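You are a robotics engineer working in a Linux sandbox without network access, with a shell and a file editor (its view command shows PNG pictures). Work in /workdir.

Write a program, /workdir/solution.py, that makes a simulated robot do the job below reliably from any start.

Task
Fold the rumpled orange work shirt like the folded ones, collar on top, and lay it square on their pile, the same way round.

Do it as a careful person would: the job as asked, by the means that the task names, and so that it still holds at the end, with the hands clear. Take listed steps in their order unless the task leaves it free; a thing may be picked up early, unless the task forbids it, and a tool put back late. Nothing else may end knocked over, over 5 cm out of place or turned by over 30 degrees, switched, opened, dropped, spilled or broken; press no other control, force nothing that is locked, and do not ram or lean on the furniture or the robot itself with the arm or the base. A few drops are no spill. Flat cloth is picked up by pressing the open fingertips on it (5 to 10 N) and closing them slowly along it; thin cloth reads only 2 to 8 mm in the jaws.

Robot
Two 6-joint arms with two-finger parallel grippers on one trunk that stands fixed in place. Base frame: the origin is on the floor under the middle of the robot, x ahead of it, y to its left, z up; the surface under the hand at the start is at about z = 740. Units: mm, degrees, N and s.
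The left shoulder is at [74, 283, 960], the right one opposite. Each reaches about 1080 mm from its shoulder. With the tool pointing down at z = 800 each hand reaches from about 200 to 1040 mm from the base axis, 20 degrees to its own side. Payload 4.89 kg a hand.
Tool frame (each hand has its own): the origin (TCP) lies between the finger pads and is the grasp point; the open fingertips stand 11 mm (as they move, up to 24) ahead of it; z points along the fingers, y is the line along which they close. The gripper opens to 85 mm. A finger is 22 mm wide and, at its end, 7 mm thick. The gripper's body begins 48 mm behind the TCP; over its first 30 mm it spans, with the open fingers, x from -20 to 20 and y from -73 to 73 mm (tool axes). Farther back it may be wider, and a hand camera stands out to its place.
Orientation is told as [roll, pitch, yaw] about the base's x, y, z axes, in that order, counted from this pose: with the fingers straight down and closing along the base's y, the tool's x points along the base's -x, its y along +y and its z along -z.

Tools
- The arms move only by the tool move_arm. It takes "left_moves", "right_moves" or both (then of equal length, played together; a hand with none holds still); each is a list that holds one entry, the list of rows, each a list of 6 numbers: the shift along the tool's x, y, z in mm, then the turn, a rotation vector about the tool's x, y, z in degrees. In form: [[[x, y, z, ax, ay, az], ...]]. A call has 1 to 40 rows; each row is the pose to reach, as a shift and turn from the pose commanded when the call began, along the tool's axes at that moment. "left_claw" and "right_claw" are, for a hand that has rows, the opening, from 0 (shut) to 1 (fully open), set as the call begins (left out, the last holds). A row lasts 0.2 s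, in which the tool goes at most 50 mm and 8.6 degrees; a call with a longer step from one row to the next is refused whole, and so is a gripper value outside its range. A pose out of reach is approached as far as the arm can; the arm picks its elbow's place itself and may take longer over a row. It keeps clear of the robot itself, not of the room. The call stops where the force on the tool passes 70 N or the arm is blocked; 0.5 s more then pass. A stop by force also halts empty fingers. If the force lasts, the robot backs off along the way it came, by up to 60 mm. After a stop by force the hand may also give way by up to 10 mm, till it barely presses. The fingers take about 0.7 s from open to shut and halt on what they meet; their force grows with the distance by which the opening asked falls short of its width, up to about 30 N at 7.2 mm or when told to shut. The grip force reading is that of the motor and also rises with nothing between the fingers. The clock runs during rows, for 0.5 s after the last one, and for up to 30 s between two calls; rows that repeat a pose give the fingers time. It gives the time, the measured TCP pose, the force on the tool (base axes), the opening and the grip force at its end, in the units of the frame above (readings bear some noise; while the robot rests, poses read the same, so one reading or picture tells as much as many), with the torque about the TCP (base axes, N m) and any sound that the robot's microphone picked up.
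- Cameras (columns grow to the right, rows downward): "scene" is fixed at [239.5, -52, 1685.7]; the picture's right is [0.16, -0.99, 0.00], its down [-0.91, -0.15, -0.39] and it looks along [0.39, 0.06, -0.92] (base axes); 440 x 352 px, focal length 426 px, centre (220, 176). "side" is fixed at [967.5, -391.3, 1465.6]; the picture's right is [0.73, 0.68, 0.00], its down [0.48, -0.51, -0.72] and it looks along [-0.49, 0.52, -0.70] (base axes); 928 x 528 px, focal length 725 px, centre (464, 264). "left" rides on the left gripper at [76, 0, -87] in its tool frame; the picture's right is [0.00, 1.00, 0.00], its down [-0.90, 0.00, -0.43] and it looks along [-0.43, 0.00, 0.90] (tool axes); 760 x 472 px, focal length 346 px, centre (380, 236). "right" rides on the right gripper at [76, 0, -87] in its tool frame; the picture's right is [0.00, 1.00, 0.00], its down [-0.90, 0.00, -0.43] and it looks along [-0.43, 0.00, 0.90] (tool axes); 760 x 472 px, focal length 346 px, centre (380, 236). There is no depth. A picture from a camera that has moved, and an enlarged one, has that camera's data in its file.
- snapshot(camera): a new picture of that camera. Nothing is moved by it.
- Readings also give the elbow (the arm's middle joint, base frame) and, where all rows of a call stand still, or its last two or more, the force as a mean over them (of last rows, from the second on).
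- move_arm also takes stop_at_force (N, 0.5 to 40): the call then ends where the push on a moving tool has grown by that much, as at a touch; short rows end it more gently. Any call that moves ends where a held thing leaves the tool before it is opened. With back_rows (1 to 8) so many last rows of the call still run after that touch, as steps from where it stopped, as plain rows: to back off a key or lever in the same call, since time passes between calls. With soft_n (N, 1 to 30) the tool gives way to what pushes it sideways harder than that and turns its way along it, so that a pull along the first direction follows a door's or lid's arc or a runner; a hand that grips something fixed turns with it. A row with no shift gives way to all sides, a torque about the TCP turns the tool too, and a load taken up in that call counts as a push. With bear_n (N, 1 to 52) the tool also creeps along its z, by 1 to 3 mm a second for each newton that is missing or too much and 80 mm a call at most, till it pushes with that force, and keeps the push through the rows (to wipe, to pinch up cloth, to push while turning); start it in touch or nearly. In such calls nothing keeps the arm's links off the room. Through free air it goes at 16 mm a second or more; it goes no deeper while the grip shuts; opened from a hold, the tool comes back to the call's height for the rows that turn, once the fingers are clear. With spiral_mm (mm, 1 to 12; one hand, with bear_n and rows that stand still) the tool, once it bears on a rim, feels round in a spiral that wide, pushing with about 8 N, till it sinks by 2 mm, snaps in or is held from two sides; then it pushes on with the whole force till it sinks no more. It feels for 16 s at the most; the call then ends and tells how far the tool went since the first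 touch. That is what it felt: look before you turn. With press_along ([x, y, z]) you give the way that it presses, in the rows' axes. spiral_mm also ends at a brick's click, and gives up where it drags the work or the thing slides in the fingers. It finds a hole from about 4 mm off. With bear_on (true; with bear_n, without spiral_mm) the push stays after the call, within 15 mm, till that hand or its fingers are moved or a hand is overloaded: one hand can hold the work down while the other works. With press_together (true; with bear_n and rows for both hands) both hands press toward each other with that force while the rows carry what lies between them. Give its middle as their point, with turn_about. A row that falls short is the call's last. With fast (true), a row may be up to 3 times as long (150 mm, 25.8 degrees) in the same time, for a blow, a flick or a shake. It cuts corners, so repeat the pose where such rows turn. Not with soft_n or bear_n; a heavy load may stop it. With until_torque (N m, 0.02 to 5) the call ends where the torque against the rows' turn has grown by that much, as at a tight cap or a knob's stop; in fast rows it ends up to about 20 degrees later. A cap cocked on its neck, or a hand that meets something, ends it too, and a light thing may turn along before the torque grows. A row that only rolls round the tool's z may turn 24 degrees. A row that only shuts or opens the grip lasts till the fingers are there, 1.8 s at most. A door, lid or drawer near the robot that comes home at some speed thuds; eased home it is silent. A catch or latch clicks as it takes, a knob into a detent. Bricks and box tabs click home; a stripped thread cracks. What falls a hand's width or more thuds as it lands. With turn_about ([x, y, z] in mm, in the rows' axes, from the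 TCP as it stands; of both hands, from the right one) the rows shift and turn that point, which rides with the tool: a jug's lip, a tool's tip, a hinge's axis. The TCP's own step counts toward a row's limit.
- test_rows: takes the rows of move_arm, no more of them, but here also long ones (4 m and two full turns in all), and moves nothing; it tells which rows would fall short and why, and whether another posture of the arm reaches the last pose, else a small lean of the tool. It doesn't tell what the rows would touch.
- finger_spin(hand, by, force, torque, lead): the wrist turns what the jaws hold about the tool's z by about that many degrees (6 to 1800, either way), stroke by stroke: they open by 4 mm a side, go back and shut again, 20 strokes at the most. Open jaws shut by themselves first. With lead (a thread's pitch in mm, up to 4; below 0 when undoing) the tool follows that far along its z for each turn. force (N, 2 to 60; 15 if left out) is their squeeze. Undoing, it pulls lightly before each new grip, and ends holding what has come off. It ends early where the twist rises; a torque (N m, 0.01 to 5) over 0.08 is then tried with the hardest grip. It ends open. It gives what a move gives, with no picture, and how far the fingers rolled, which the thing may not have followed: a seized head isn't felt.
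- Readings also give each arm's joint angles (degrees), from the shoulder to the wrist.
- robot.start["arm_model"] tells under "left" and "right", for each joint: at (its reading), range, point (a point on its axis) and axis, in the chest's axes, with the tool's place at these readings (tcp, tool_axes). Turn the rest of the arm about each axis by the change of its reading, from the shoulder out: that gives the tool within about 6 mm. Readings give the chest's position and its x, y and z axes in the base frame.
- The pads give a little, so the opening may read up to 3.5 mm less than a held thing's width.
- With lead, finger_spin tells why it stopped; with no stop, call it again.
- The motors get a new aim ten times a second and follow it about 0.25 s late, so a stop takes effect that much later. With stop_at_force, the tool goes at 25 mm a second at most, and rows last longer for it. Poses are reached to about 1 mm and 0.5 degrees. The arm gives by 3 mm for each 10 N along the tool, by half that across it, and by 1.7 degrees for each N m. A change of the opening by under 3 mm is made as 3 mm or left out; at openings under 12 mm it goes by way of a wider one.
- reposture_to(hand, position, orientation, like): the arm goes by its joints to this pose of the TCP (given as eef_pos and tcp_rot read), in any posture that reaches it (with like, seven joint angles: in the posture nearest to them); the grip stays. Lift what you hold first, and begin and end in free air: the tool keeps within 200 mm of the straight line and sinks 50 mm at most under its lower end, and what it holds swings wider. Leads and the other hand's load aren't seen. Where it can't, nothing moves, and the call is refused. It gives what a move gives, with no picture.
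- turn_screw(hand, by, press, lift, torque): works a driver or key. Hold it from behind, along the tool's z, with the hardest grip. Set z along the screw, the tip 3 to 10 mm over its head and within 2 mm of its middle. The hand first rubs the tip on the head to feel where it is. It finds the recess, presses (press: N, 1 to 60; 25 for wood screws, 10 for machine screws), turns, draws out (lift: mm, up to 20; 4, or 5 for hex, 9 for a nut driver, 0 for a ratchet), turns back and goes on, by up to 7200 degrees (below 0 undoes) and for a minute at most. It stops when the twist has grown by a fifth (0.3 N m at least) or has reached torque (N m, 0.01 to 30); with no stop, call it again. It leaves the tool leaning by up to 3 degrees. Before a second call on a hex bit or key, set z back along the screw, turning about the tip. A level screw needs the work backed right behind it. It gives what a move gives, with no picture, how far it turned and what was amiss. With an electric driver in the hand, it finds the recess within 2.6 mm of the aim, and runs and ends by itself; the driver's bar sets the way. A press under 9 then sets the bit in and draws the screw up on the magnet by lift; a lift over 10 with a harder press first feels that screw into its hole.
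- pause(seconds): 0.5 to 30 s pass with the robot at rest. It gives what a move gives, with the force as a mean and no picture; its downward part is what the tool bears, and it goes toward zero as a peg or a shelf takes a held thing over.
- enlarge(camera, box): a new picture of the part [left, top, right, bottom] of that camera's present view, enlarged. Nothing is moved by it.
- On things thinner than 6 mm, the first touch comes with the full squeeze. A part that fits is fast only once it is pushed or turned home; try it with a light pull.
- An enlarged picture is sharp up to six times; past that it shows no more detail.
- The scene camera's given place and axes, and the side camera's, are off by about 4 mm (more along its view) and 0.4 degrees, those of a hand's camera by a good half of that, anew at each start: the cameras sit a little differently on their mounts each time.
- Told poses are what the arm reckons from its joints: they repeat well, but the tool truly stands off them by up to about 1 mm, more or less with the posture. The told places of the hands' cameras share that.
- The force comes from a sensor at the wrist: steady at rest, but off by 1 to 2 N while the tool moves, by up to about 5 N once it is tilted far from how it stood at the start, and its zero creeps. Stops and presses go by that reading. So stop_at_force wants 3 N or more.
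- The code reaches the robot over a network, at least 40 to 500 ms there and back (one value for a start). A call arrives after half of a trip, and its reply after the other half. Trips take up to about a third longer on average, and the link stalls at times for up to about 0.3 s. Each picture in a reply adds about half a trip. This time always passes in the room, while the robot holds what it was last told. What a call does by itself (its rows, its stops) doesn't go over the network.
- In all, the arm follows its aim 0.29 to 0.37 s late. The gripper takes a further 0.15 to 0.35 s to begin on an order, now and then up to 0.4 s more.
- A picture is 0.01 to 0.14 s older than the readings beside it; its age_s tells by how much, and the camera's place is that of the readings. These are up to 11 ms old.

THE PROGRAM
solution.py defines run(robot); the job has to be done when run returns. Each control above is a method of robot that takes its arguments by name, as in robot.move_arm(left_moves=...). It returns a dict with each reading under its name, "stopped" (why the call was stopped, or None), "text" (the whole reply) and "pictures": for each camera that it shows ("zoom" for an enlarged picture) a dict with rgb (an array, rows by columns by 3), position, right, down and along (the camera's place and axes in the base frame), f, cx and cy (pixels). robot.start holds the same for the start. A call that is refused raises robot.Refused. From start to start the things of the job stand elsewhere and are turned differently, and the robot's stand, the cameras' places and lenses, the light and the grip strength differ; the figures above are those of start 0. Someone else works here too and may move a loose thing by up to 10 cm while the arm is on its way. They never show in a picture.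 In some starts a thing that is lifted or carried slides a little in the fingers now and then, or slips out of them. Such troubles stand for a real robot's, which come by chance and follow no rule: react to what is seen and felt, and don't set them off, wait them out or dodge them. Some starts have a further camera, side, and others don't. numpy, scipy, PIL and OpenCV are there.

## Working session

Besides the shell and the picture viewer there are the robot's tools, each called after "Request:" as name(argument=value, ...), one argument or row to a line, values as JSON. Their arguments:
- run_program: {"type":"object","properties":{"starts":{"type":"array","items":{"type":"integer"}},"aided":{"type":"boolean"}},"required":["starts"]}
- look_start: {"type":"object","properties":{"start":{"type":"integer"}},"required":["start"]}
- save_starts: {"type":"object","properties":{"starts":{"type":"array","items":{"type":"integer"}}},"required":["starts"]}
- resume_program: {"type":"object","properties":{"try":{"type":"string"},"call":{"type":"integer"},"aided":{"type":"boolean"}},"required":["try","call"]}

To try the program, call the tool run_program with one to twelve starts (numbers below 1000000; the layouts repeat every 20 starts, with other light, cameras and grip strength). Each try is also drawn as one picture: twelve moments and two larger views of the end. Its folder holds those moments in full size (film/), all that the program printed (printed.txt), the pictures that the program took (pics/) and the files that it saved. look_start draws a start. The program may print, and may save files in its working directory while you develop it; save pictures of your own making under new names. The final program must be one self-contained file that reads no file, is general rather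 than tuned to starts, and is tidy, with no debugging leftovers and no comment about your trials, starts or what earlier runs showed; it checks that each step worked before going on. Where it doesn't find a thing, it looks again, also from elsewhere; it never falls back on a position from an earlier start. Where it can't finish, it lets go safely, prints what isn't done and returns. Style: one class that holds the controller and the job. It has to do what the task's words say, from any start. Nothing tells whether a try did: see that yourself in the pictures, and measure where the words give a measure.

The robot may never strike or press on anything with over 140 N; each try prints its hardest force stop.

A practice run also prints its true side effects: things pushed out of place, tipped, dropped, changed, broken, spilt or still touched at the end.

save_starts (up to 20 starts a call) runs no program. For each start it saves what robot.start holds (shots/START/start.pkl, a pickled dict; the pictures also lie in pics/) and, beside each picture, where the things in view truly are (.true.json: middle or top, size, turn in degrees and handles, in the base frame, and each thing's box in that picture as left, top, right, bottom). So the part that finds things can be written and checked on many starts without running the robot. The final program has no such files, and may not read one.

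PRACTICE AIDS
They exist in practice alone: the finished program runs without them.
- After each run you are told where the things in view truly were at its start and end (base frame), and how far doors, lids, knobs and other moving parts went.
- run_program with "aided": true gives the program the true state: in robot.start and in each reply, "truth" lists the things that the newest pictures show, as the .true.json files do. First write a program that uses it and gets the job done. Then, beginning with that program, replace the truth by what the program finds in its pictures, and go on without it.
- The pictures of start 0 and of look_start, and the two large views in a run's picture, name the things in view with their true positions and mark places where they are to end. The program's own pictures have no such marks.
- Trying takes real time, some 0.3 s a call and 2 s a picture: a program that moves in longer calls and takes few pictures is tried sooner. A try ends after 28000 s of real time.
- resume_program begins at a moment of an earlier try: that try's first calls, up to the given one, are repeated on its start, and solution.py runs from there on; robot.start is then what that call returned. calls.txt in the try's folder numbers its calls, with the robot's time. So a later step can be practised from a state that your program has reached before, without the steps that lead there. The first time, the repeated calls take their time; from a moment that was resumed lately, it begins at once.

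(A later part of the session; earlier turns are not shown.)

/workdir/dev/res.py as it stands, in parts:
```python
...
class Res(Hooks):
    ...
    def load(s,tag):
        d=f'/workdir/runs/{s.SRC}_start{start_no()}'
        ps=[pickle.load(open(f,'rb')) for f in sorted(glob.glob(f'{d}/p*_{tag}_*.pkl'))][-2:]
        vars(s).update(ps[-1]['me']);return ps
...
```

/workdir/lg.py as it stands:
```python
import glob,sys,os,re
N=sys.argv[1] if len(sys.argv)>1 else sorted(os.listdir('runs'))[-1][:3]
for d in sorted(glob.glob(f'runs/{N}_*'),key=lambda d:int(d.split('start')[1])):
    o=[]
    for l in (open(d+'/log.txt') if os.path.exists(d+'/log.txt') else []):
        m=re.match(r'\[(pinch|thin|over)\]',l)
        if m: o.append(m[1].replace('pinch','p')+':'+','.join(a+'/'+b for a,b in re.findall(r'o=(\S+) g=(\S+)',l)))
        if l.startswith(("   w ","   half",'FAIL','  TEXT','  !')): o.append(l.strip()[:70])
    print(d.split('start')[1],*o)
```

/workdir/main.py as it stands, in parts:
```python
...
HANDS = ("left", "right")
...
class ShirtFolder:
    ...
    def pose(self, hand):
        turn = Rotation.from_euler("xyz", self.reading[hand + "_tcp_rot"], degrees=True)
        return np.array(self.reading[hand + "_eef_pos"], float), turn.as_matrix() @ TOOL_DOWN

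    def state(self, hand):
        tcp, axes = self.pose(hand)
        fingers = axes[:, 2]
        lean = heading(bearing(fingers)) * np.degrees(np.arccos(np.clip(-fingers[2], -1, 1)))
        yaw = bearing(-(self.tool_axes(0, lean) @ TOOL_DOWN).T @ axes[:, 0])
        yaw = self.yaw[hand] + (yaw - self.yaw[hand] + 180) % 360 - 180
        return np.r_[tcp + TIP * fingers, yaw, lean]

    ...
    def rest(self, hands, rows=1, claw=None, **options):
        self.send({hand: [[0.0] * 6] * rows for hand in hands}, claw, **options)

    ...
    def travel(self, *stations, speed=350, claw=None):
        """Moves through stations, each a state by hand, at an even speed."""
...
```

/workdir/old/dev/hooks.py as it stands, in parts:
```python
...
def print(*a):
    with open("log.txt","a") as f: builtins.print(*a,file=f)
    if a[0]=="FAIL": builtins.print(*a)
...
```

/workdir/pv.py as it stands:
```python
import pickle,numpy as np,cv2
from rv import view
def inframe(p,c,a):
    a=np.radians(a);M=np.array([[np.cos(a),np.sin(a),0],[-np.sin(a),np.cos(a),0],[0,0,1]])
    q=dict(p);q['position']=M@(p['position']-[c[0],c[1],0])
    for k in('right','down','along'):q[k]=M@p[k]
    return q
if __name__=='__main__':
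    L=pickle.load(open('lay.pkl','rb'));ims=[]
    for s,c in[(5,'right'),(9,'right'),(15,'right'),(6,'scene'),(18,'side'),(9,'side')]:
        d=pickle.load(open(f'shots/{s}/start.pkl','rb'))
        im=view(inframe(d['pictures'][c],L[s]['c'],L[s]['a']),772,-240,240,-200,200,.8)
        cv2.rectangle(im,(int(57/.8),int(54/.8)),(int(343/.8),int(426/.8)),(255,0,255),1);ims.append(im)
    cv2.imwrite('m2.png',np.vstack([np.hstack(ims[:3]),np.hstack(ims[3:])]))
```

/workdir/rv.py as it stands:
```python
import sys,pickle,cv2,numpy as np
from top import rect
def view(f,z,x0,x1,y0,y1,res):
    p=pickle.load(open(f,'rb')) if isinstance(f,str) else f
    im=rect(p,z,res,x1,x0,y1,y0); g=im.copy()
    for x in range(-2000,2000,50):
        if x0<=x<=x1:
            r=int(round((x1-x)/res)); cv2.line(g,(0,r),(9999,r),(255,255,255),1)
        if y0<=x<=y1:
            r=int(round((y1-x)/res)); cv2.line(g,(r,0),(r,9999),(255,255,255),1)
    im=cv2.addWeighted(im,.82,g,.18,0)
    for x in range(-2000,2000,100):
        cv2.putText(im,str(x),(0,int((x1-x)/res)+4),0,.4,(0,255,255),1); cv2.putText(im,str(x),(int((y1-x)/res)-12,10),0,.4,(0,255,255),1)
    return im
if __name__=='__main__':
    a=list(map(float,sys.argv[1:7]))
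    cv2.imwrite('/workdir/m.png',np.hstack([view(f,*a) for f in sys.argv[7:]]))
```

Request:
run_program(
  starts=[311,331,315,319,323,302,353,268,338,325,367,310],
)

```text
start 311: the program ran to its end; ended at 136 s after 57 calls; force stops 0; side effects: none; picture: runs/033_start311/film.png
truly, at the start (base frame, mm): orange work shirt middle [621.0, 242.0, 759.0], its own corners (two of the hem, then the upper outer ends) [[916.0, 482.0, 742.0], [845.0, -3.0, 742.0], [553.0, 95.0, 741.0], [438.0, 424.0, 741.0]], the middle of its top edge [471.0, 102.0, 747.0], 52% lying open; folded work shirt middle [673.0, -249.0, 769.0], turned -84.0 degrees; folded work shirt middle [676.0, -240.0, 749.0], turned -87.0 degrees
truly, at the end (base frame, mm): orange work shirt middle [659.0, -246.0, 792.0], its own corners (two of the hem, then the upper outer ends) [[779.0, -136.0, 789.0], [784.0, -373.0, 800.0], [759.0, -258.0, 784.0], [757.0, -241.0, 796.0]], the middle of its top edge [831.0, -230.0, 781.0], 28% lying open
The shirt lies folded on the pile.

start 331: the program ran to its end; ended at 130 s after 64 calls; force stops 0; side effects: none; picture: runs/033_start331/film.png
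truly, at the start (base frame, mm): orange work shirt middle [621.0, 242.0, 759.0], its own corners (two of the hem, then the upper outer ends) [[916.0, 482.0, 742.0], [845.0, -3.0, 742.0], [553.0, 95.0, 741.0], [438.0, 424.0, 741.0]], the middle of its top edge [471.0, 102.0, 747.0], 52% lying open; folded work shirt middle [673.0, -249.0, 769.0], turned -84.0 degrees; folded work shirt middle [676.0, -240.0, 749.0], turned -87.0 degrees
truly, at the end (base frame, mm): orange work shirt middle [659.0, -248.0, 793.0], its own corners (two of the hem, then the upper outer ends) [[776.0, -148.0, 794.0], [773.0, -341.0, 788.0], [758.0, -266.0, 785.0], [770.0, -267.0, 790.0]], the middle of its top edge [841.0, -236.0, 781.0], 28% lying open
The shirt lies folded on the pile.

start 315: the program ran to its end; ended at 117 s after 56 calls; force stops 0; side effects: none; picture: runs/033_start315/film.png
truly, at the start (base frame, mm): orange work shirt middle [562.0, -14.0, 759.0], its own corners (two of the hem, then the upper outer ends) [[880.0, 195.0, 742.0], [760.0, -281.0, 742.0], [479.0, -154.0, 741.0], [398.0, 186.0, 741.0]], the middle of its top edge [398.0, -138.0, 747.0], 52% lying open; folded work shirt middle [622.0, -498.0, 769.0], turned -85.0 degrees; folded work shirt middle [626.0, -490.0, 749.0], turned -88.0 degrees
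truly, at the end (base frame, mm): orange work shirt middle [611.0, -502.0, 793.0], its own corners (two of the hem, then the upper outer ends) [[734.0, -417.0, 791.0], [756.0, -575.0, 787.0], [710.0, -559.0, 787.0], [723.0, -467.0, 785.0]], the middle of its top edge [793.0, -490.0, 781.0], 28% lying open
The shirt lies folded on the pile.

start 319: the program ran to its end; ended at 106 s after 56 calls; force stops 0; side effects: none; picture: runs/033_start319/film.png
truly, at the start (base frame, mm): orange work shirt middle [671.0, -4.0, 759.0], its own corners (two of the hem, then the upper outer ends) [[960.0, 243.0, 742.0], [901.0, -244.0, 742.0], [606.0, -152.0, 741.0], [483.0, 175.0, 741.0]], the middle of its top edge [524.0, -146.0, 747.0], 52% lying open
truly, at the end (base frame, mm): orange work shirt middle [682.0, -501.0, 797.0], its own corners (two of the hem, then the upper outer ends) [[788.0, -470.0, 815.0], [800.0, -585.0, 784.0], [778.0, -516.0, 793.0], [800.0, -510.0, 792.0]], the middle of its top edge [860.0, -532.0, 781.0], 28% lying open
The shirt lies folded on the pile.

start 323: the program ran to its end; ended at 121 s after 58 calls; force stops 0; side effects: none; picture: runs/033_start323/film.png
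truly, at the start (base frame, mm): orange work shirt middle [665.0, 62.0, 759.0], its own corners (two of the hem, then the upper outer ends) [[965.0, 296.0, 742.0], [884.0, -188.0, 742.0], [593.0, -83.0, 741.0], [486.0, 249.0, 741.0]], the middle of its top edge [512.0, -74.0, 747.0], 52% lying open; folded work shirt middle [774.0, -449.0, 769.0], turned -98.0 degrees; folded work shirt middle [778.0, -448.0, 749.0], turned -101.0 degrees
truly, at the end (base frame, mm): orange work shirt middle [717.0, -384.0, 794.0], its own corners (two of the hem, then the upper outer ends) [[858.0, -397.0, 790.0], [805.0, -511.0, 783.0], [805.0, -445.0, 792.0], [810.0, -461.0, 797.0]], the middle of its top edge [863.0, -483.0, 781.0], 24% lying open
The shirt lies folded on the pile.

start 302: the program ran to its end; ended at 125 s after 57 calls; force stops 0; side effects: none; picture: runs/033_start302/film.png
truly, at the start (base frame, mm): orange work shirt middle [598.0, 104.0, 759.0], its own corners (two of the hem, then the upper outer ends) [[903.0, 332.0, 742.0], [812.0, -150.0, 742.0], [524.0, -40.0, 741.0], [423.0, 294.0, 741.0]], the middle of its top edge [442.0, -29.0, 747.0], 52% lying open; folded work shirt middle [750.0, -348.0, 769.0], turned -104.0 degrees; folded work shirt middle [753.0, -340.0, 749.0], turned -107.0 degrees
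truly, at the end (base frame, mm): orange work shirt middle [736.0, -343.0, 794.0], its own corners (two of the hem, then the upper outer ends) [[884.0, -272.0, 782.0], [837.0, -459.0, 789.0], [823.0, -375.0, 784.0], [824.0, -403.0, 790.0]], the middle of its top edge [909.0, -395.0, 781.0], 28% lying open
The shirt lies folded on the pile.

start 353: the program ran to its end; ended at 130 s after 62 calls; force stops 0; side effects: none; picture: runs/033_start353/film.png
truly, at the start (base frame, mm): orange work shirt middle [597.0, 82.0, 759.0], its own corners (two of the hem, then the upper outer ends) [[906.0, 304.0, 742.0], [805.0, -176.0, 742.0], [519.0, -60.0, 741.0], [425.0, 276.0, 741.0]], the middle of its top edge [438.0, -47.0, 746.0], 52% lying open; folded work shirt middle [650.0, -423.0, 769.0], turned -92.0 degrees; folded work shirt middle [655.0, -422.0, 749.0], turned -94.0 degrees
truly, at the end (base frame, mm): orange work shirt middle [633.0, -424.0, 792.0], its own corners (two of the hem, then the upper outer ends) [[760.0, -336.0, 790.0], [749.0, -534.0, 788.0], [733.0, -462.0, 784.0], [735.0, -471.0, 791.0]], the middle of its top edge [818.0, -434.0, 781.0], 28% lying open
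The shirt lies folded on the pile.

start 268: the program ran to its end; ended at 122 s after 60 calls; force stops 0; side effects: none; picture: runs/033_start268/film.png
truly, at the start (base frame, mm): orange work shirt middle [592.0, 70.0, 759.0], its own corners (two of the hem, then the upper outer ends) [[910.0, 278.0, 742.0], [790.0, -198.0, 742.0], [509.0, -69.0, 741.0], [429.0, 270.0, 741.0]], the middle of its top edge [428.0, -53.0, 746.0], 52% lying open; folded work shirt middle [656.0, -427.0, 769.0], turned -75.0 degrees; folded work shirt middle [657.0, -420.0, 749.0], turned -78.0 degrees
truly, at the end (base frame, mm): orange work shirt middle [641.0, -426.0, 793.0], its own corners (two of the hem, then the upper outer ends) [[745.0, -304.0, 783.0], [780.0, -520.0, 793.0], [738.0, -420.0, 784.0], [755.0, -388.0, 784.0]], the middle of its top edge [825.0, -392.0, 781.0], 30% lying open
The shirt lies folded on the pile.

start 338: the program ran to its end; ended at 114 s after 60 calls; force stops 0; side effects: none; picture: runs/033_start338/film.png
truly, at the start (base frame, mm): orange work shirt middle [466.0, 215.0, 759.0], its own corners (two of the hem, then the upper outer ends) [[762.0, 454.0, 742.0], [689.0, -31.0, 742.0], [397.0, 69.0, 741.0], [284.0, 399.0, 741.0]], the middle of its top edge [315.0, 77.0, 747.0], 52% lying open; folded work shirt middle [565.0, -294.0, 769.0], turned -80.0 degrees; folded work shirt middle [567.0, -281.0, 749.0], turned -83.0 degrees
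truly, at the end (base frame, mm): orange work shirt middle [550.0, -289.0, 794.0], its own corners (two of the hem, then the upper outer ends) [[641.0, -159.0, 797.0], [688.0, -348.0, 788.0], [636.0, -267.0, 786.0], [657.0, -293.0, 796.0]], the middle of its top edge [726.0, -252.0, 781.0], 28% lying open
The shirt lies folded on the pile.

start 325: the program ran to its end; ended at 131 s after 60 calls; force stops 0; side effects: none; picture: runs/033_start325/film.png
truly, at the start (base frame, mm): orange work shirt middle [525.0, 53.0, 759.0], its own corners (two of the hem, then the upper outer ends) [[815.0, 299.0, 742.0], [754.0, -188.0, 742.0], [459.0, -95.0, 741.0], [338.0, 232.0, 741.0]], the middle of its top edge [377.0, -90.0, 747.0], 52% lying open; folded work shirt middle [491.0, -420.0, 769.0], turned -97.0 degrees; folded work shirt middle [496.0, -421.0, 749.0], turned -99.0 degrees
truly, at the end (base frame, mm): orange work shirt middle [478.0, -422.0, 791.0], its own corners (two of the hem, then the upper outer ends) [[623.0, -378.0, 785.0], [589.0, -537.0, 792.0], [564.0, -493.0, 793.0], [584.0, -455.0, 792.0]], the middle of its top edge [659.0, -444.0, 781.0], 28% lying open
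The shirt lies folded on the pile.

start 367: the program ran to its end; ended at 124 s after 63 calls; force stops 0; side effects: none; picture: runs/033_start367/film.png
truly, at the start (base frame, mm): orange work shirt middle [607.0, -21.0, 759.0], its own corners (two of the hem, then the upper outer ends) [[895.0, 227.0, 742.0], [837.0, -260.0, 742.0], [542.0, -169.0, 741.0], [419.0, 157.0, 741.0]], the middle of its top edge [460.0, -164.0, 747.0], 52% lying open; folded work shirt middle [702.0, -536.0, 769.0], turned -78.0 degrees; folded work shirt middle [704.0, -526.0, 749.0], turned -81.0 degrees
truly, at the end (base frame, mm): orange work shirt middle [686.0, -543.0, 795.0], its own corners (two of the hem, then the upper outer ends) [[764.0, -417.0, 797.0], [789.0, -618.0, 800.0], [782.0, -571.0, 789.0], [797.0, -525.0, 794.0]], the middle of its top edge [876.0, -514.0, 781.0], 28% lying open
The shirt lies folded on the pile.

start 310: the program ran to its end; ended at 132 s after 58 calls; force stops 0; side effects: none; picture: runs/033_start310/film.png
truly, at the start (base frame, mm): orange work shirt middle [636.0, -46.0, 759.0], its own corners (two of the hem, then the upper outer ends) [[938.0, 186.0, 742.0], [853.0, -297.0, 742.0], [564.0, -190.0, 741.0], [458.0, 142.0, 741.0]], the middle of its top edge [482.0, -180.0, 747.0], 52% lying open; folded work shirt middle [751.0, -522.0, 769.0], turned -85.0 degrees; folded work shirt middle [754.0, -513.0, 749.0], turned -88.0 degrees
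truly, at the end (base frame, mm): orange work shirt middle [733.0, -526.0, 796.0], its own corners (two of the hem, then the upper outer ends) [[861.0, -471.0, 793.0], [871.0, -577.0, 787.0], [833.0, -536.0, 786.0], [844.0, -520.0, 799.0]], the middle of its top edge [916.0, -504.0, 781.0], 27% lying open
The shirt lies folded on the pile.
```

```bash
cd /workdir && python3 ms.py; python3 lg.py | sed 's/p:.*half [0-9]* w/w/'; python3 all.py - end 4 400
```

```text
 268 len 666 w  258  254  258  258  260 collar  -8 | L  145  149  154  157  156 R  128  132  136  137  134 | max 158 139 far 186
 302 len 666 w  267  264  264  260  264 collar   4 | L  113  107  134  134  137 R  131  134  139  143  140 | max 139 144 far 186
 310 len 662 w  257  258  254  257  259 collar   2 | L  134  130  133  133  132 R  131  133  136  138  139 | max 134 140 far 178
 311 len 656 w  253  260  264  262  266 collar  10 | L  133  138  140  145  145 R  134  138  144  149  153 | max 146 154 far 179
 315 len 683 w  253  259  261  263  265 collar   2 | L  136   92  135  137  136 R  135  135  140  143  144 | max 138 145 far 188
 319 len 673 w  253  254  258  259  260 collar -10 | L  135  133  136  138  136 R  134  132  131  133  134 | max 138 134 far 191
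 323 len 676 w  251  253  256  254  263 collar   2 | L  141  166  158  143  134 R  130  131  133  134  131 | max 196 134 far 159
 325 len 677 w  259  256  257  259  263 collar   6 | L  131  133  136  142  138 R  139  138  140  140  140 | max 143 143 far 184
 331 len 647 w  254  256  256  254  254 collar  -4 | L  134  134  142  145  143 R  130  130  134  135  133 | max 146 135 far 181
 338 len 646 w  246  252  255  255  263 collar   4 | L  132  143  143  153  153 R  133  133  135  140  135 | max 153 140 far 188
 353 len 670 w  261  258  258  256  262 collar   2 | L  131  130  133  136  137 R  135  136  142  150  145 | max 140 150 far 180
 367 len 661 w  254  252  260  258  260 collar   8 | L   97  129  131  132  131 R  134  139  142  148  149 | max 133 151 far 187
268 w 261 p:6.8/20,8.0/21 over:5.6/17,6.8/18 ! pull 2.3 3.2 lean [ 25. -36.]
302 w 262 p:6.8/18,6.5/24 over:6.5/15,6.0/23 ! pull 3.7 6.5 lean [ 25. -63.]
310 w 256 p:6.0/14,6.4/24 over:4.8/32,6.0/24 ! pull 8.9 10.9 lean [ 42. -59.]
311 w 264 p:5.9/26,4.7/37 over:5.6/26,4.3/37 ! pull 4.0 5.8 lean [ 15. -19.]
315 w 266 p:5.9/28,6.5/26 over:5.6/26,5.9/24 ! pull 5.0 7.2 lean [ 30. -49.]
319 w 261 p:5.1/30,6.2/24 over:5.1/30,5.9/22 ! pull 5.6 7.2 lean [ 30. -65.]
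323 w 254 p:4.7/37,6.5/26 over:3.9/37,6.0/24 ! pull 2.6 5.0 lean [ 33. -64.]
325 w 257 p:5.3/29,6.3/22 over:5.0/28,5.9/21 ! pull 6.4 8.4 lean [ 13. -27.]
331 w 253 p:5.2/20,6.4/20 over:4.8/19,6.0/20 ! pull 2.9 4.8 lean [ 15. -18.]
338 w 255 p:7.0/16,7.0/19 over:6.2/14,6.2/17 ! pull 2.6 3.2 lean [  9. -13.]
353 w 257 p:6.4/29,7.7/15 over:5.9/28,6.8/11 ! pull 4.4 7.0 lean [ 26. -40.]
367 w 257 p:6.4/23,6.4/20 over:5.6/21,5.2/33 ! pull 3.8 4.3 lean [ 40. -60.]
```

View /workdir/m.png

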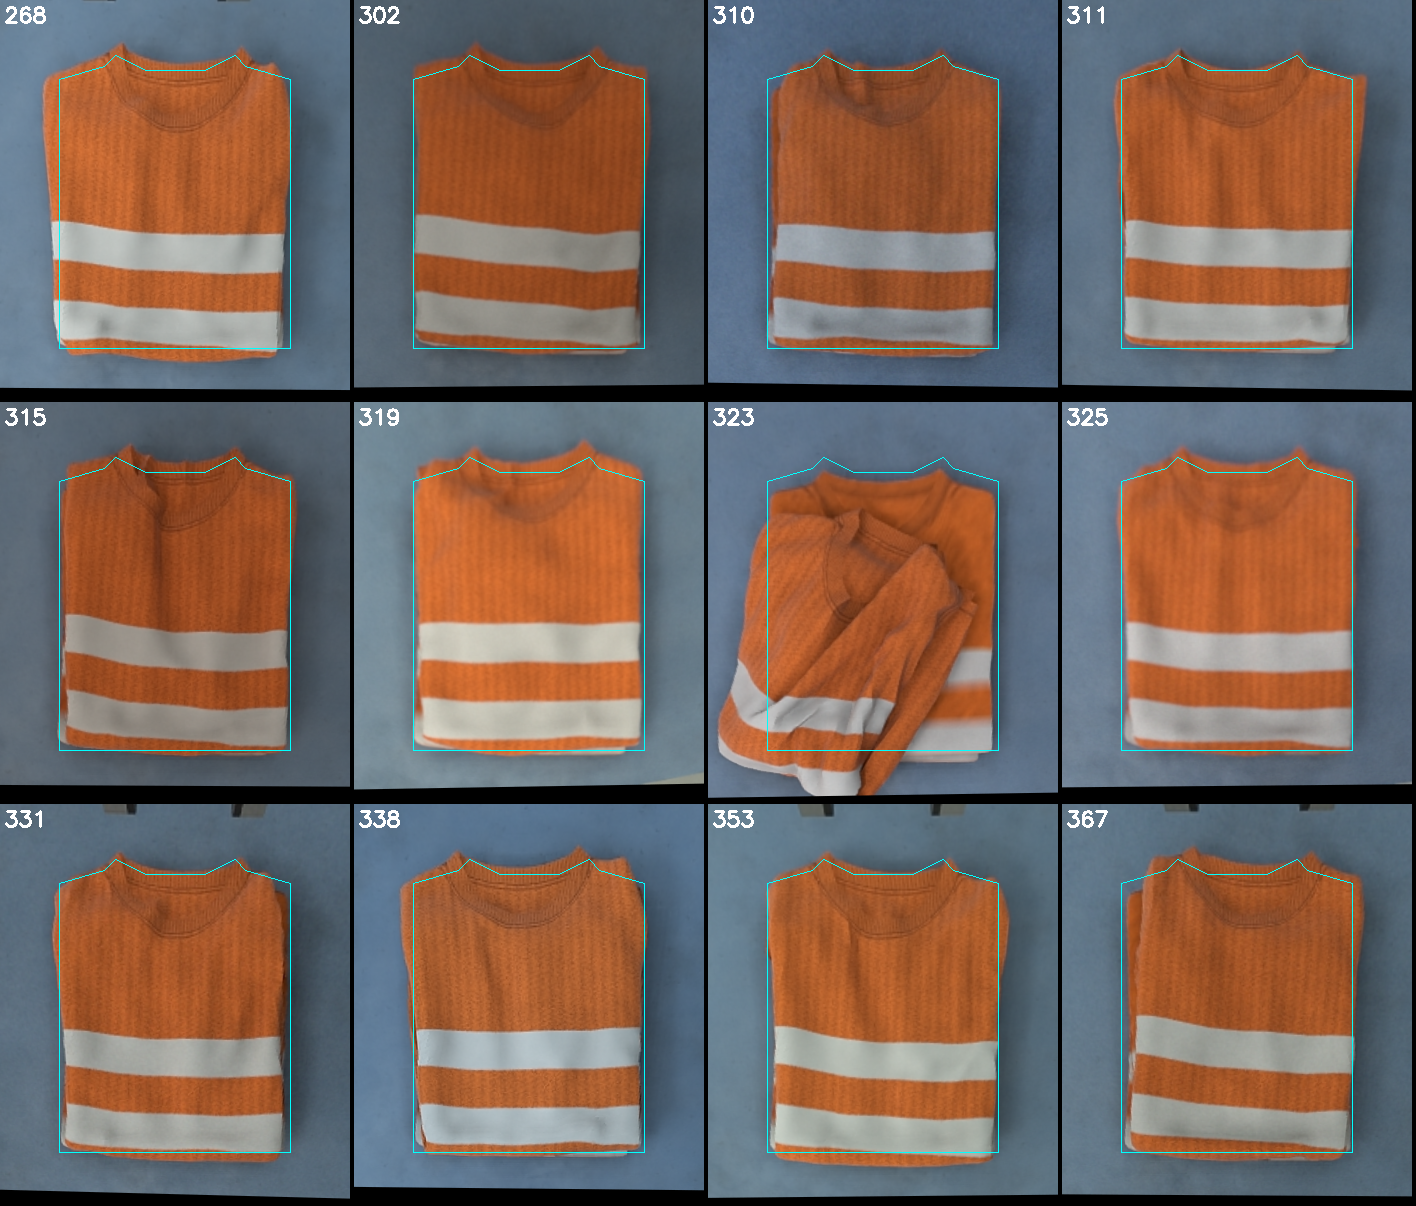

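```bash
cd /workdir && cat runs/033_start323/log.txt; tail -22 runs/033_start323/calls.txt | cut -c1-220; ls runs/033_start323 runs/033_start323/film
```

```text
   pile True [ 768. -447.] -7.5 432.0
   hem {'left': array([966., 290.]), 'right': array([ 884., -188.])} -9.734232340654357 False
[pinch] t=20.8 | [950,268,743] o=4.4 g=37 | [878,-156,743] o=6.0 g=13
   half 219
[pinch] t=56.8 | [825,530,745] o=3.6 g=37 | [877,-58,743] o=3.6 g=37
   half 319
   w 254
   pile True [ 768. -447.] -7.5 432.0
[pinch] t=100.2 | [779,170,747] o=4.7 g=37 | [682,149,747] o=6.5 g=26
[over] t=106.1 | [646,-377,1183] o=3.9 g=37 | [633,-481,1186] o=6.0 g=24
  ! pull 2.6 5.0 lean [ 33. -64.]
37 79.1 s move_arm
38 80.5 s move_arm
39 83.1 s move_arm
40 83.4 s snapshot
41 83.9 s snapshot
42 85.8 s move_arm
43 86.1 s snapshot
44 88.9 s move_arm
45 89.2 s snapshot
46 92.8 s move_arm
47 94.2 s move_arm
48 95.8 s move_arm
49 97.1 s move_arm
50 100.2 s move_arm
51 106.1 s move_arm
52 106.4 s snapshot
53 108.2 s move_arm
54 110.5 s move_arm
55 114.8 s move_arm
56 116.5 s move_arm
57 120.4 s move_arm
58 120.7 s snapshot
runs/033_start323:
calls.txt
film
film.png
log.txt
p01_survey_left.pkl
p02_survey_right.pkl
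p03_pile_right.pkl
p04_hem_left.pkl
p05_hem_right.pkl
p06_flat_left.pkl
p07_flat_right.pkl
p08_strip_left.pkl
p09_strip_right.pkl
p10_chest_right.pkl
p11_pile_right.pkl
p12_over_right.pkl
p13_end_right.pkl
pics
printed.txt
solution.py

runs/033_start323/film:
00_0s.png
01_12s.png
02_21s.png
03_34s.png
04_46s.png
05_57s.png
06_63s.png
07_77s.png
08_89s.png
09_100s.png
10_106s.png
11_121s.png
```

View /workdir/runs/033_start323/film.png

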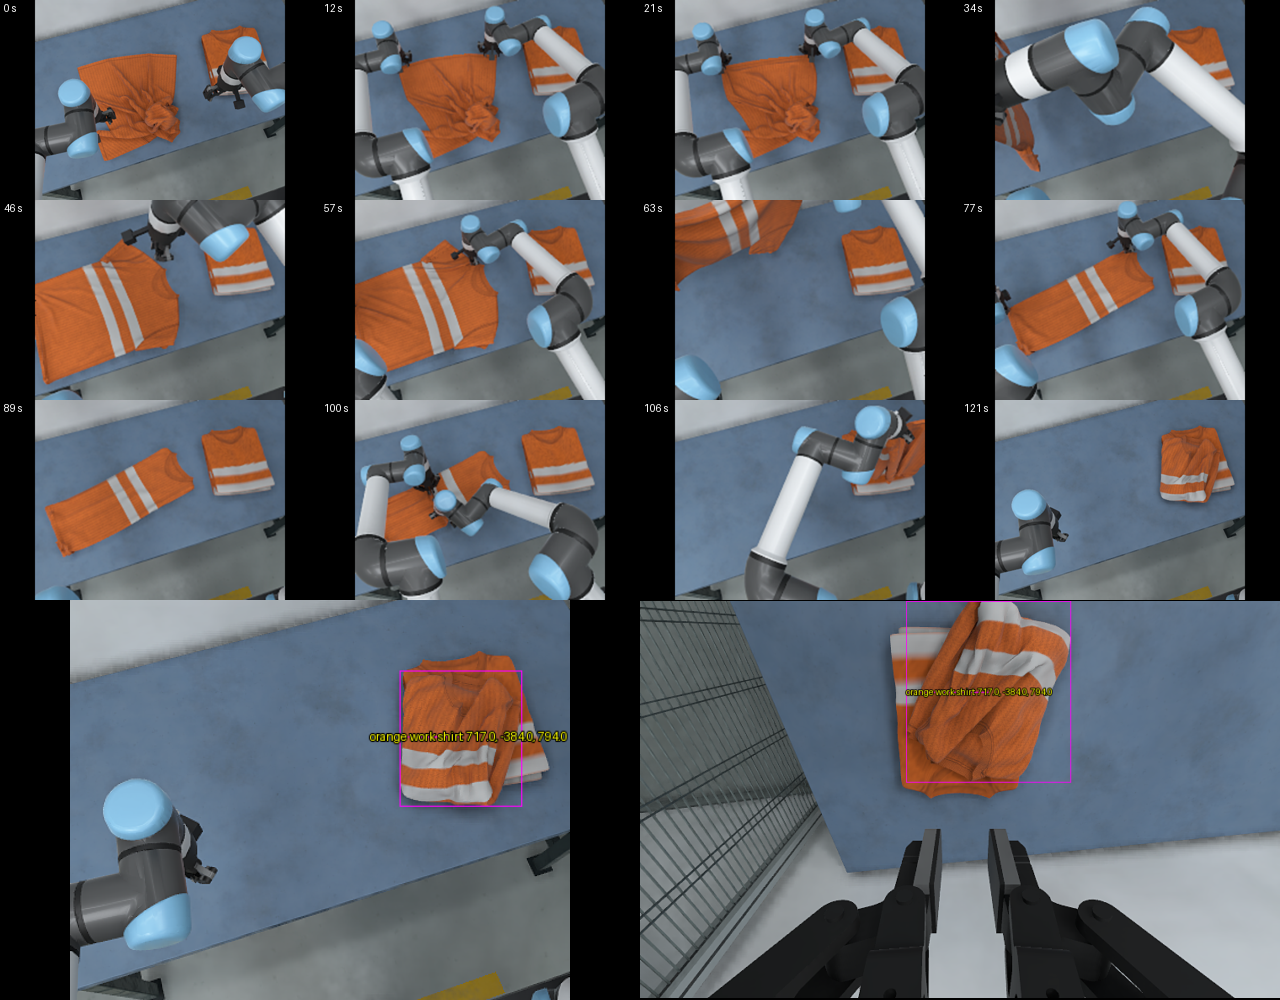

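```bash
cd /workdir && for d in runs/033_*; do echo -n "$d "; tail -8 $d/calls.txt | awk '{if(p)printf "%.1f ", $2-p; p=$2} END{print ""}'; done; cat mk.py; ls dev; cat dry.py
```

```text
runs/033_start268 0.2 1.9 2.0 3.9 1.7 4.5 0.2 
runs/033_start302 0.3 1.8 2.0 4.1 2.2 3.5 0.2 
runs/033_start310 0.5 1.6 2.2 3.9 2.5 4.8 0.4 
runs/033_start311 0.4 2.2 2.2 4.2 2.6 3.3 0.5 
runs/033_start315 0.3 2.0 2.2 3.8 2.1 3.7 0.3 
runs/033_start319 0.1 1.4 1.9 4.0 1.3 3.6 0.1 
runs/033_start323 0.3 1.8 2.3 4.3 1.7 3.9 0.3 
runs/033_start325 0.3 1.8 2.0 3.7 2.4 4.5 0.2 
runs/033_start331 0.2 1.9 1.9 3.7 1.3 3.0 0.2 
runs/033_start338 0.1 1.6 2.0 3.7 1.5 3.0 0.0 
runs/033_start353 0.2 1.8 2.1 4.5 1.8 3.5 0.2 
runs/033_start367 0.1 1.3 2.0 3.7 2.0 3.8 0.1 
# builds solution.py from main.py, dev hooks and dev/<name>.py, whose "#SUB old ==> new" lines patch main.py
import sys
s=open('/workdir/main.py').read()
if sys.argv[1]!='final':
    g=open(f'/workdir/dev/{sys.argv[1]}.py').read()
    for l in g.split('\n'):
        if l.startswith('#SUB '):
            a,b=l[5:].split(' ==> ');assert s.count(a)==1,(s.count(a),a);s=s.replace(a,b)
    open('/workdir/variant.py','w').write(s+'\nimport os\ndef start_no(): return int(os.environ.get("N",0))\nlog=lambda *a:0\n'+g.split('#HOOKS')[0])
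    s+=open('/workdir/dev/hooks.py').read()+g
else: open('/workdir/variant.py','w').write(s)
compile(s,'s','exec');open('/workdir/solution.py','w').write(s)
arm.py
e1.py
e10.py
e2.py
e3.py
e4.py
e5.py
e6.py
e7.py
e8.py
e9.py
f1.py
f2.py
g0.py
g1.py
g2.py
g3.py
g4.py
g5.py
g6.py
g7.py
g8.py
hooks.py
job.py
kin.py
lib.py
res.py
see.py
# kinematic dry run with a fake robot: python3 dry.py layouts [scenario]
import pickle,json,numpy as np,sys,os,traceback
from scipy.spatial.transform import Rotation as Rot
import variant as S
src=open('/workdir/old/dev/hooks.py').read();G=dict(np=np,SIDE=S.SIDE,ARM_BASE=S.ARM_BASE);exec(src[src.index('SG='):src.index('class Hooks')],G)
R0=np.diag([-1.,1,-1]);L=pickle.load(open('/workdir/lay.pkl','rb'));XE=list(G['XE'].values());W={}
class Fake:
    class Refused(Exception): pass
    def __init__(s,n,slip=None):
        s.start=pickle.load(open(f'/workdir/shots/{n}/start.pkl','rb'));s.n=n;s.slip=slip
        s.hem=[np.array(t['own_corners'])[:2,:2] for c in s.start['pictures'] for t in json.load(open(f'/workdir/shots/{n}/pics/000_{c}.true.json'))['things'] if t['name'][0]=='o'][0]
        s.r=dict(s.start,stopped=None);s.cnt={}
    def move_arm(s,**a):
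        s.r=dict(s.r,stopped=None);P={};n=len(a.get('left_moves',a.get('right_moves'))[0])
        st=[f for f in traceback.extract_stack() if f.filename.endswith('variant.py') and f.name not in('work','run','send','play','carry','travel','rest')]
        tag='>'.join(f.name for f in st);s.cnt[tag]=s.cnt.get(tag,0)+1
        for h in S.HANDS:
            M=np.array(a.get(h+'_moves',[[[0]*6]*n])[0],float);d=np.diff(np.r_[[[0]*6],M],axis=0);k=3 if a.get('fast') else 1
            Q=Rot.from_rotvec(np.r_[[[0]*3],M[:,3:]],degrees=True)
            if np.linalg.norm(d[:,:3],axis=1).max()>50*k or np.degrees((Q[:-1].inv()*Q[1:]).magnitude()).max()>8.6*k: print('REFUSED',s.n,tag,h)
            R=Rot.from_euler('xyz',s.r[h+'_tcp_rot'],degrees=True).as_matrix()@R0
            P[h]=[(s.r[h+'_eef_pos']+R@M[i,:3],R@Q[i+1].as_matrix()) for i in range(n)]
            if s.slip and s.slip[:2]==(tag,s.cnt[tag]): P[h]=P[h][:max(1,int(n*s.slip[2]))];s.r['stopped']='slip'
            s.r[h+'_eef_pos']=P[h][-1][0];s.r[h+'_tcp_rot']=Rot.from_matrix(P[h][-1][1]@R0).as_euler('xyz',degrees=True)
            if h+'_claw' in a: s.r[h+'_opening']=max(5,85*a[h+'_claw']);s.r[h+'_finger_force']=30
        if a.get('fast'):
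            w=W.setdefault(tag+':%d'%st[-1].lineno,{})
            for i,(p,q) in enumerate(zip(P['left'],P['right'])):
                G['Q6'].update(left=0,right=0);c=G['clear'](p,q)
                for k,v in dict(clear=c[:3],D=-max(c[3:5]),q5=c[5],low=c[6],own=c[7],q6=-int(max(G['Q6'].values()))).items(): w[k]=min(w.get(k,(v,s.n,i)),(v,s.n,i))
        return s.r
class X(S.ShirtFolder):
    script=[]
    def photo(s,*a): pass
    merge=follow_pile=inspect=photo
    def plan(s,*a): return dict(orange=np.ones(1))
    def clearance(s,p):
        c=super().clearance(p) if os.environ.get("C") else 100
        if c<20: print("  own clearance",s.robot.n,round(c))
        return c
    def find_table_edge(s,p): s.table_edge=XE[s.robot.n]-8
    def match_folded(s,*a): return 1,L[s.robot.n]['c'],L[s.robot.n]['a']
    now=None
    def find_chest(s,p):
        s.now=s.todo.pop(0) if s.todo else 'strip' if s.now=='flat' else 'flat'
        if s.now=='strip': return s.find_half_fold(p)[0]-[0,130]
    def find_side_fold(s,p):
        if s.now=='flat': x=s.spread_x+150;s.half=305;return np.array([[x,s.collar_y+680],[x,s.collar_y+90]])
    def find_hem(s,p):
        s.half=220;x,y=s.spread_x,s.collar_y;A=np.array
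        if s.now is None: return True
        if s.now=='hem': l,r=s.robot.hem;return dict(left=l,right=r),S.bearing(l-r)-90,False
        if s.now=='down': return dict(left=A([x+235,y+90]),right=A([x-235,y+90])),-90,False
        if s.now=='up': return dict(right=A([x+235,y+90]),left=A([x-235,y+90])),-90,True
        if s.now=='again': return dict(left=A([x+235,y+695]),right=A([x-235,min(y+695,560)])),90,True
    def find_loose_grips(s,p):
        half,turn,s.half=s.now;c=np.array([s.spread_x,s.collar_y+150])
        return {h:(c+S.SIDE[h]*half*S.heading(turn+90),turn) for h in S.HANDS}
    def find_corner(s,p,c,f,side): return c,f+(12 if s.now=='hem' else 0)*side
    def find_half_fold(s,p): return s.shirt_place+[12,8],S.STRIP_ANGLE+1,255
    def tauten(s,*a): return s.half
S.print=lambda *a:None
for n in eval(sys.argv[1]):
    x=X(Fake(n,eval(sys.argv[3]) if len(sys.argv)>3 else None));x.todo=eval(sys.argv[2]) if len(sys.argv)>2 else ['hem'];r=x.work()
    if r: print(n,r)
lim=dict(clear=(45,),D=-808,q5=25,low=55,own=30,q6=-171)
for k,w in W.items():
    b={q:v for q,v in w.items() if v[0]<lim[q]}
    if b: print(k,b)
```

```bash
cd /workdir && python3 -c "
import pickle,cv2,numpy as np
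a=[pickle.load(open(f,'rb'))['rgb'] for f in ['runs/033_start323/p12_over_right.pkl','runs/033_start302/p12_over_right.pkl']]
b=cv2.imread('runs/033_start323/film/10_106s.png');print(b.shape)
cv2.imwrite('m2.png',np.hstack(a)[...,::-1])"
```

```text
(400, 640, 3)
```

View /workdir/m2.png

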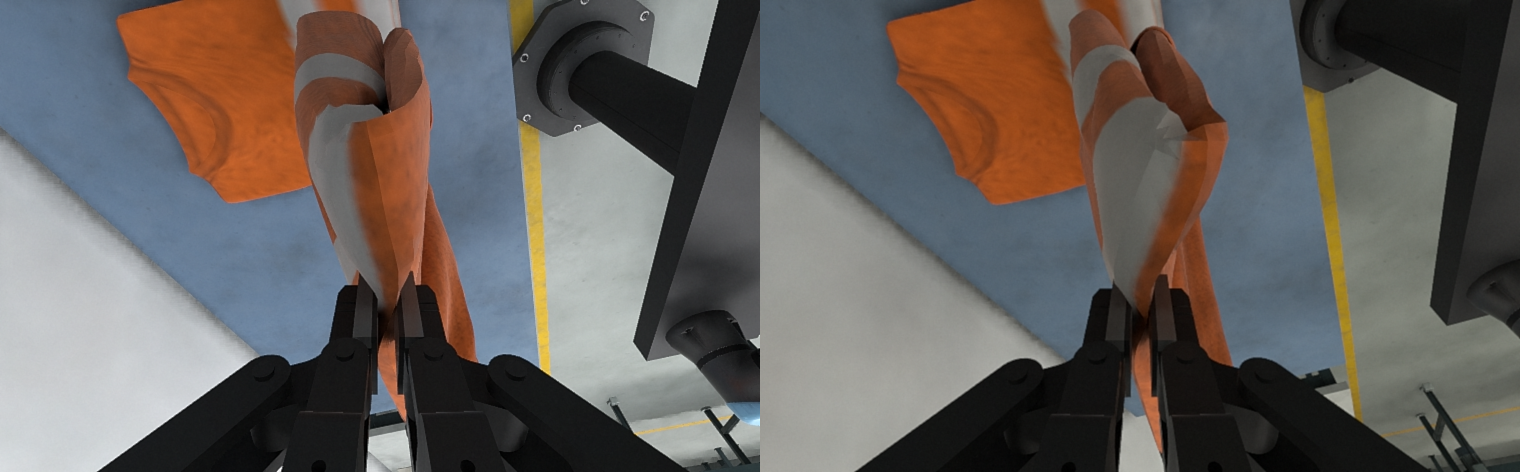

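```bash
cd /workdir && cp main.py old/main033.py && cat > solution.py <<'E'
import cv2,numpy as np
def run(robot):
    s=robot.start
    print({k:s[k] for k in s if any(w in k for w in('opening','finger','force','eef','stopped','time'))})
    ims=[cv2.resize(robot.snapshot(camera=c)['pictures'][c]['rgb'],(700,440)) for c in('left','right','scene','side')]
    cv2.imwrite('/workdir/m2.png' if 0 else 'look.png',np.vstack([np.hstack(ims[:2]),np.hstack(ims[2:])])[...,::-1])
E
```

```text
(no output)
```

Request:
resume_program(
  try="033_start323",
  call=55,
)

```text
start 323: the program ran to its end; ended at 117 s after 4 calls; force stops 0; side effects: work shirt is still touched; picture: runs/034_start323/film.png
truly, at the start (base frame, mm): orange work shirt middle [665.0, 62.0, 759.0], its own corners (two of the hem, then the upper outer ends) [[965.0, 296.0, 742.0], [884.0, -188.0, 742.0], [593.0, -83.0, 741.0], [486.0, 249.0, 741.0]], the middle of its top edge [512.0, -74.0, 747.0], 52% lying open; folded work shirt middle [774.0, -449.0, 769.0], turned -98.0 degrees; folded work shirt middle [778.0, -448.0, 749.0], turned -101.0 degrees
truly, at the end (base frame, mm): orange work shirt middle [758.0, -449.0, 797.0], its own corners (two of the hem, then the upper outer ends) [[883.0, -402.0, 787.0], [882.0, -507.0, 784.0], [857.0, -453.0, 791.0], [873.0, -476.0, 790.0]], the middle of its top edge [940.0, -480.0, 781.0], 26% lying open; folded work shirt middle [774.0, -449.0, 769.0], turned -98.0 degrees; folded work shirt middle [778.0, -448.0, 749.0], turned -101.0 degrees
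{'stopped': None, 'time_s': 114.8, 'left_eef_pos': [620.5, -358.3, 827.4], 'left_wrist_force': [0.7, -2.0, 0.8], 'left_opening': 3.6, 'left_finger_force': 36.9, 'right_eef_pos': [608.2, -487.7, 830.0], 'right_wrist_force': [1.2, 3.1, -0.7], 'right_opening': 6.0, 'right_finger_force': 24.2}
```

View /workdir/runs/034_start323/look.png

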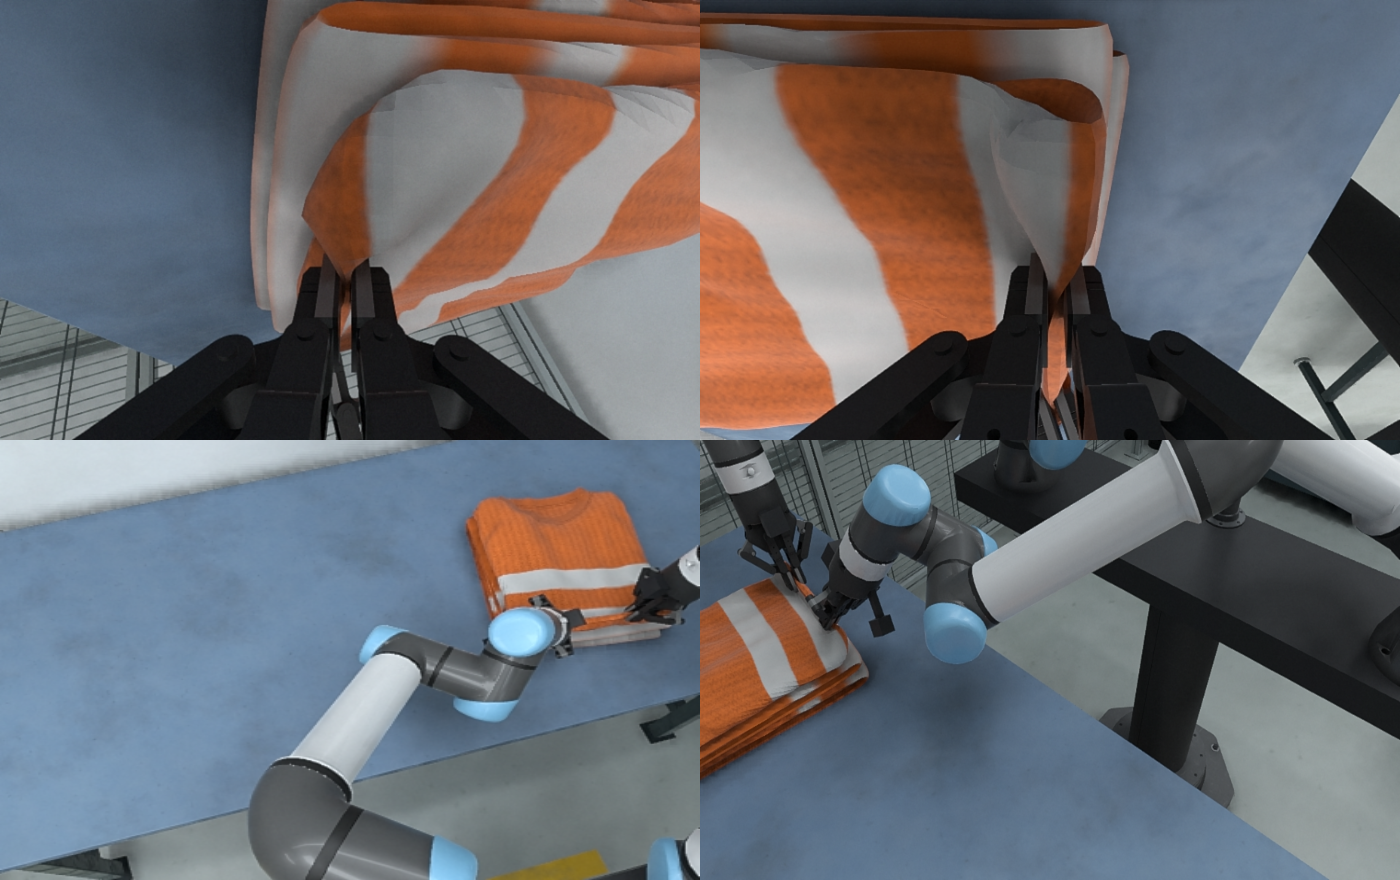

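Request:
resume_program(
  try="033_start323",
  call=56,
)

```text
start 323: the program ran to its end; ended at 118 s after 4 calls; force stops 0; side effects: work shirt is still touched; picture: runs/035_start323/film.png
truly, at the start (base frame, mm): orange work shirt middle [665.0, 62.0, 759.0], its own corners (two of the hem, then the upper outer ends) [[965.0, 296.0, 742.0], [884.0, -188.0, 742.0], [593.0, -83.0, 741.0], [486.0, 249.0, 741.0]], the middle of its top edge [512.0, -74.0, 747.0], 52% lying open; folded work shirt middle [774.0, -449.0, 769.0], turned -98.0 degrees; folded work shirt middle [778.0, -448.0, 749.0], turned -101.0 degrees
truly, at the end (base frame, mm): orange work shirt middle [759.0, -449.0, 797.0], its own corners (two of the hem, then the upper outer ends) [[883.0, -402.0, 786.0], [882.0, -507.0, 784.0], [858.0, -453.0, 791.0], [874.0, -477.0, 789.0]], the middle of its top edge [940.0, -480.0, 781.0], 27% lying open; folded work shirt middle [774.0, -449.0, 769.0], turned -98.0 degrees; folded work shirt middle [778.0, -448.0, 749.0], turned -101.0 degrees
{'stopped': None, 'time_s': 116.5, 'left_eef_pos': [621.0, -356.5, 826.4], 'left_wrist_force': [0.0, 0.9, 0.5], 'left_mean force': [0.25, 0.0, 0.56], 'left_opening': 21.6, 'left_finger_force': 0.0, 'right_eef_pos': [608.5, -487.3, 830.3], 'right_wrist_force': [0.3, -0.4, -0.8], 'right_mean force': [0.6, 0.5, -0.58], 'right_opening': 20.8, 'right_finger_force': 0.1}
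```

View /workdir/runs/035_start323/look.png

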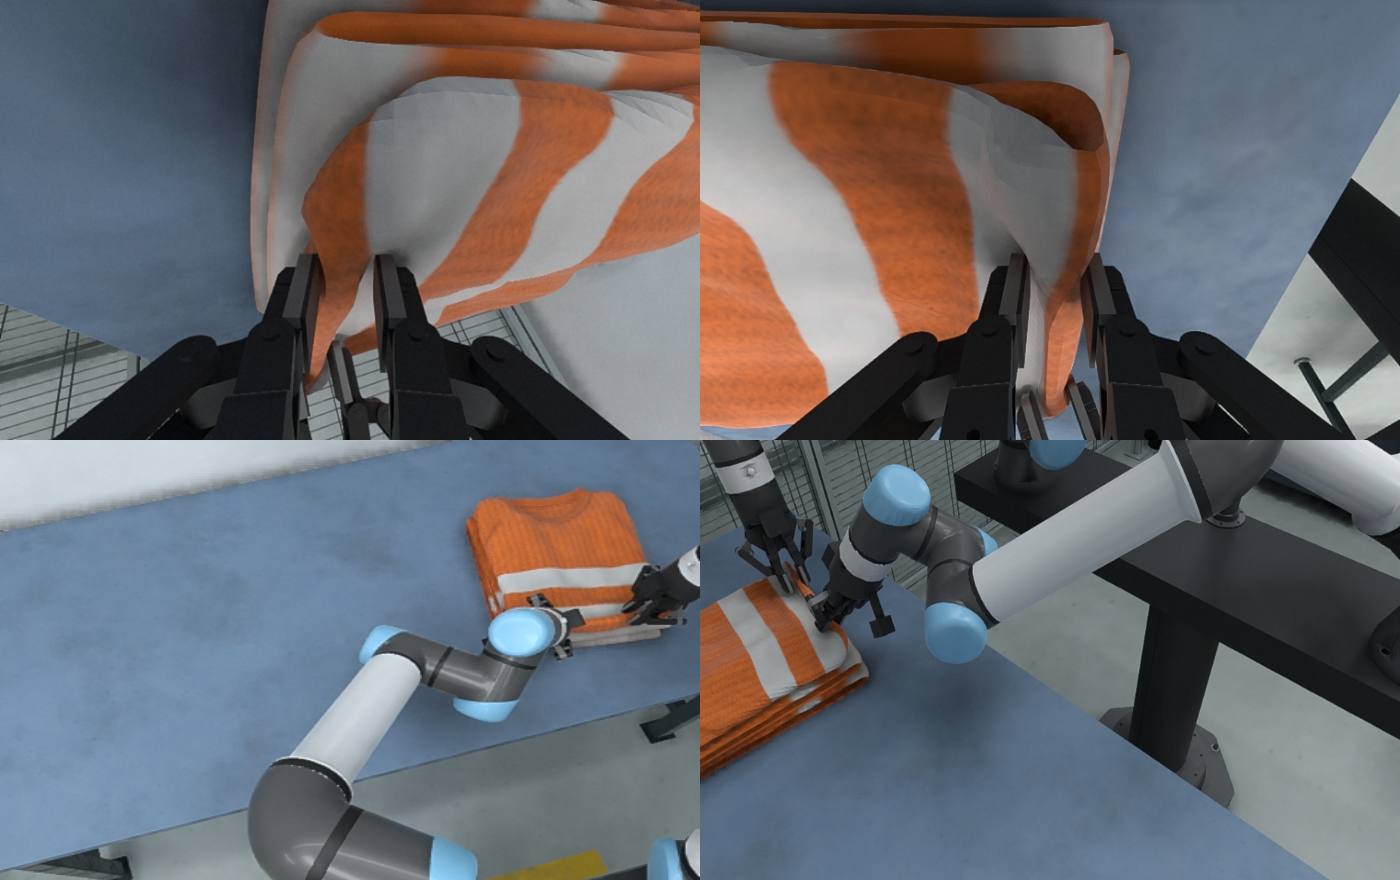

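```bash
cd /workdir && cat > dev/r1.py <<'E'
def run(robot):
    s=ShirtFolder(robot);ims=[]
    def shot(): 
        ims.append(np.hstack([cv2.resize(robot.snapshot(camera=c)['pictures'][c]['rgb'],(500,310)) for c in('left','right','side')]))
        print([(s.reading[h+'_opening'],s.reading[h+'_wrist_force']) for h in HANDS])
    def back(d): return {hand: s.state(hand) - np.r_[d * s.pose(hand)[1][:, 2], 0, 0, 0] for hand in HANDS}
    s.travel(back(70));shot()
    s.rest(HANDS,claw=.6);shot()
    cv2.imwrite('look.png',np.vstack(ims)[...,::-1])
E
cat main.py dev/r1.py > solution.py
```

```text
(no output)
```

Request:
resume_program(
  try="033_start323",
  call=56,
)

```text
start 323: the program ran to its end; ended at 123 s after 8 calls; force stops 0; side effects: work shirt is still touched; picture: runs/036_start323/film.png
truly, at the start (base frame, mm): orange work shirt middle [665.0, 62.0, 759.0], its own corners (two of the hem, then the upper outer ends) [[965.0, 296.0, 742.0], [884.0, -188.0, 742.0], [593.0, -83.0, 741.0], [486.0, 249.0, 741.0]], the middle of its top edge [512.0, -74.0, 747.0], 52% lying open; folded work shirt middle [774.0, -449.0, 769.0], turned -98.0 degrees; folded work shirt middle [778.0, -448.0, 749.0], turned -101.0 degrees
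truly, at the end (base frame, mm): orange work shirt middle [757.0, -446.0, 803.0], its own corners (two of the hem, then the upper outer ends) [[884.0, -400.0, 786.0], [882.0, -507.0, 784.0], [858.0, -453.0, 791.0], [873.0, -477.0, 788.0]], the middle of its top edge [934.0, -481.0, 781.0], 24% lying open; folded work shirt middle [774.0, -449.0, 769.0], turned -98.0 degrees; folded work shirt middle [778.0, -448.0, 749.0], turned -101.0 degrees
[(21.6, [0.0, -13.2, 0.0]), (20.8, [0.6, 12.3, -1.3])]
[(51.2, [-0.1, -10.8, -1.2]), (50.4, [-0.5, 10.3, 0.1])]
```

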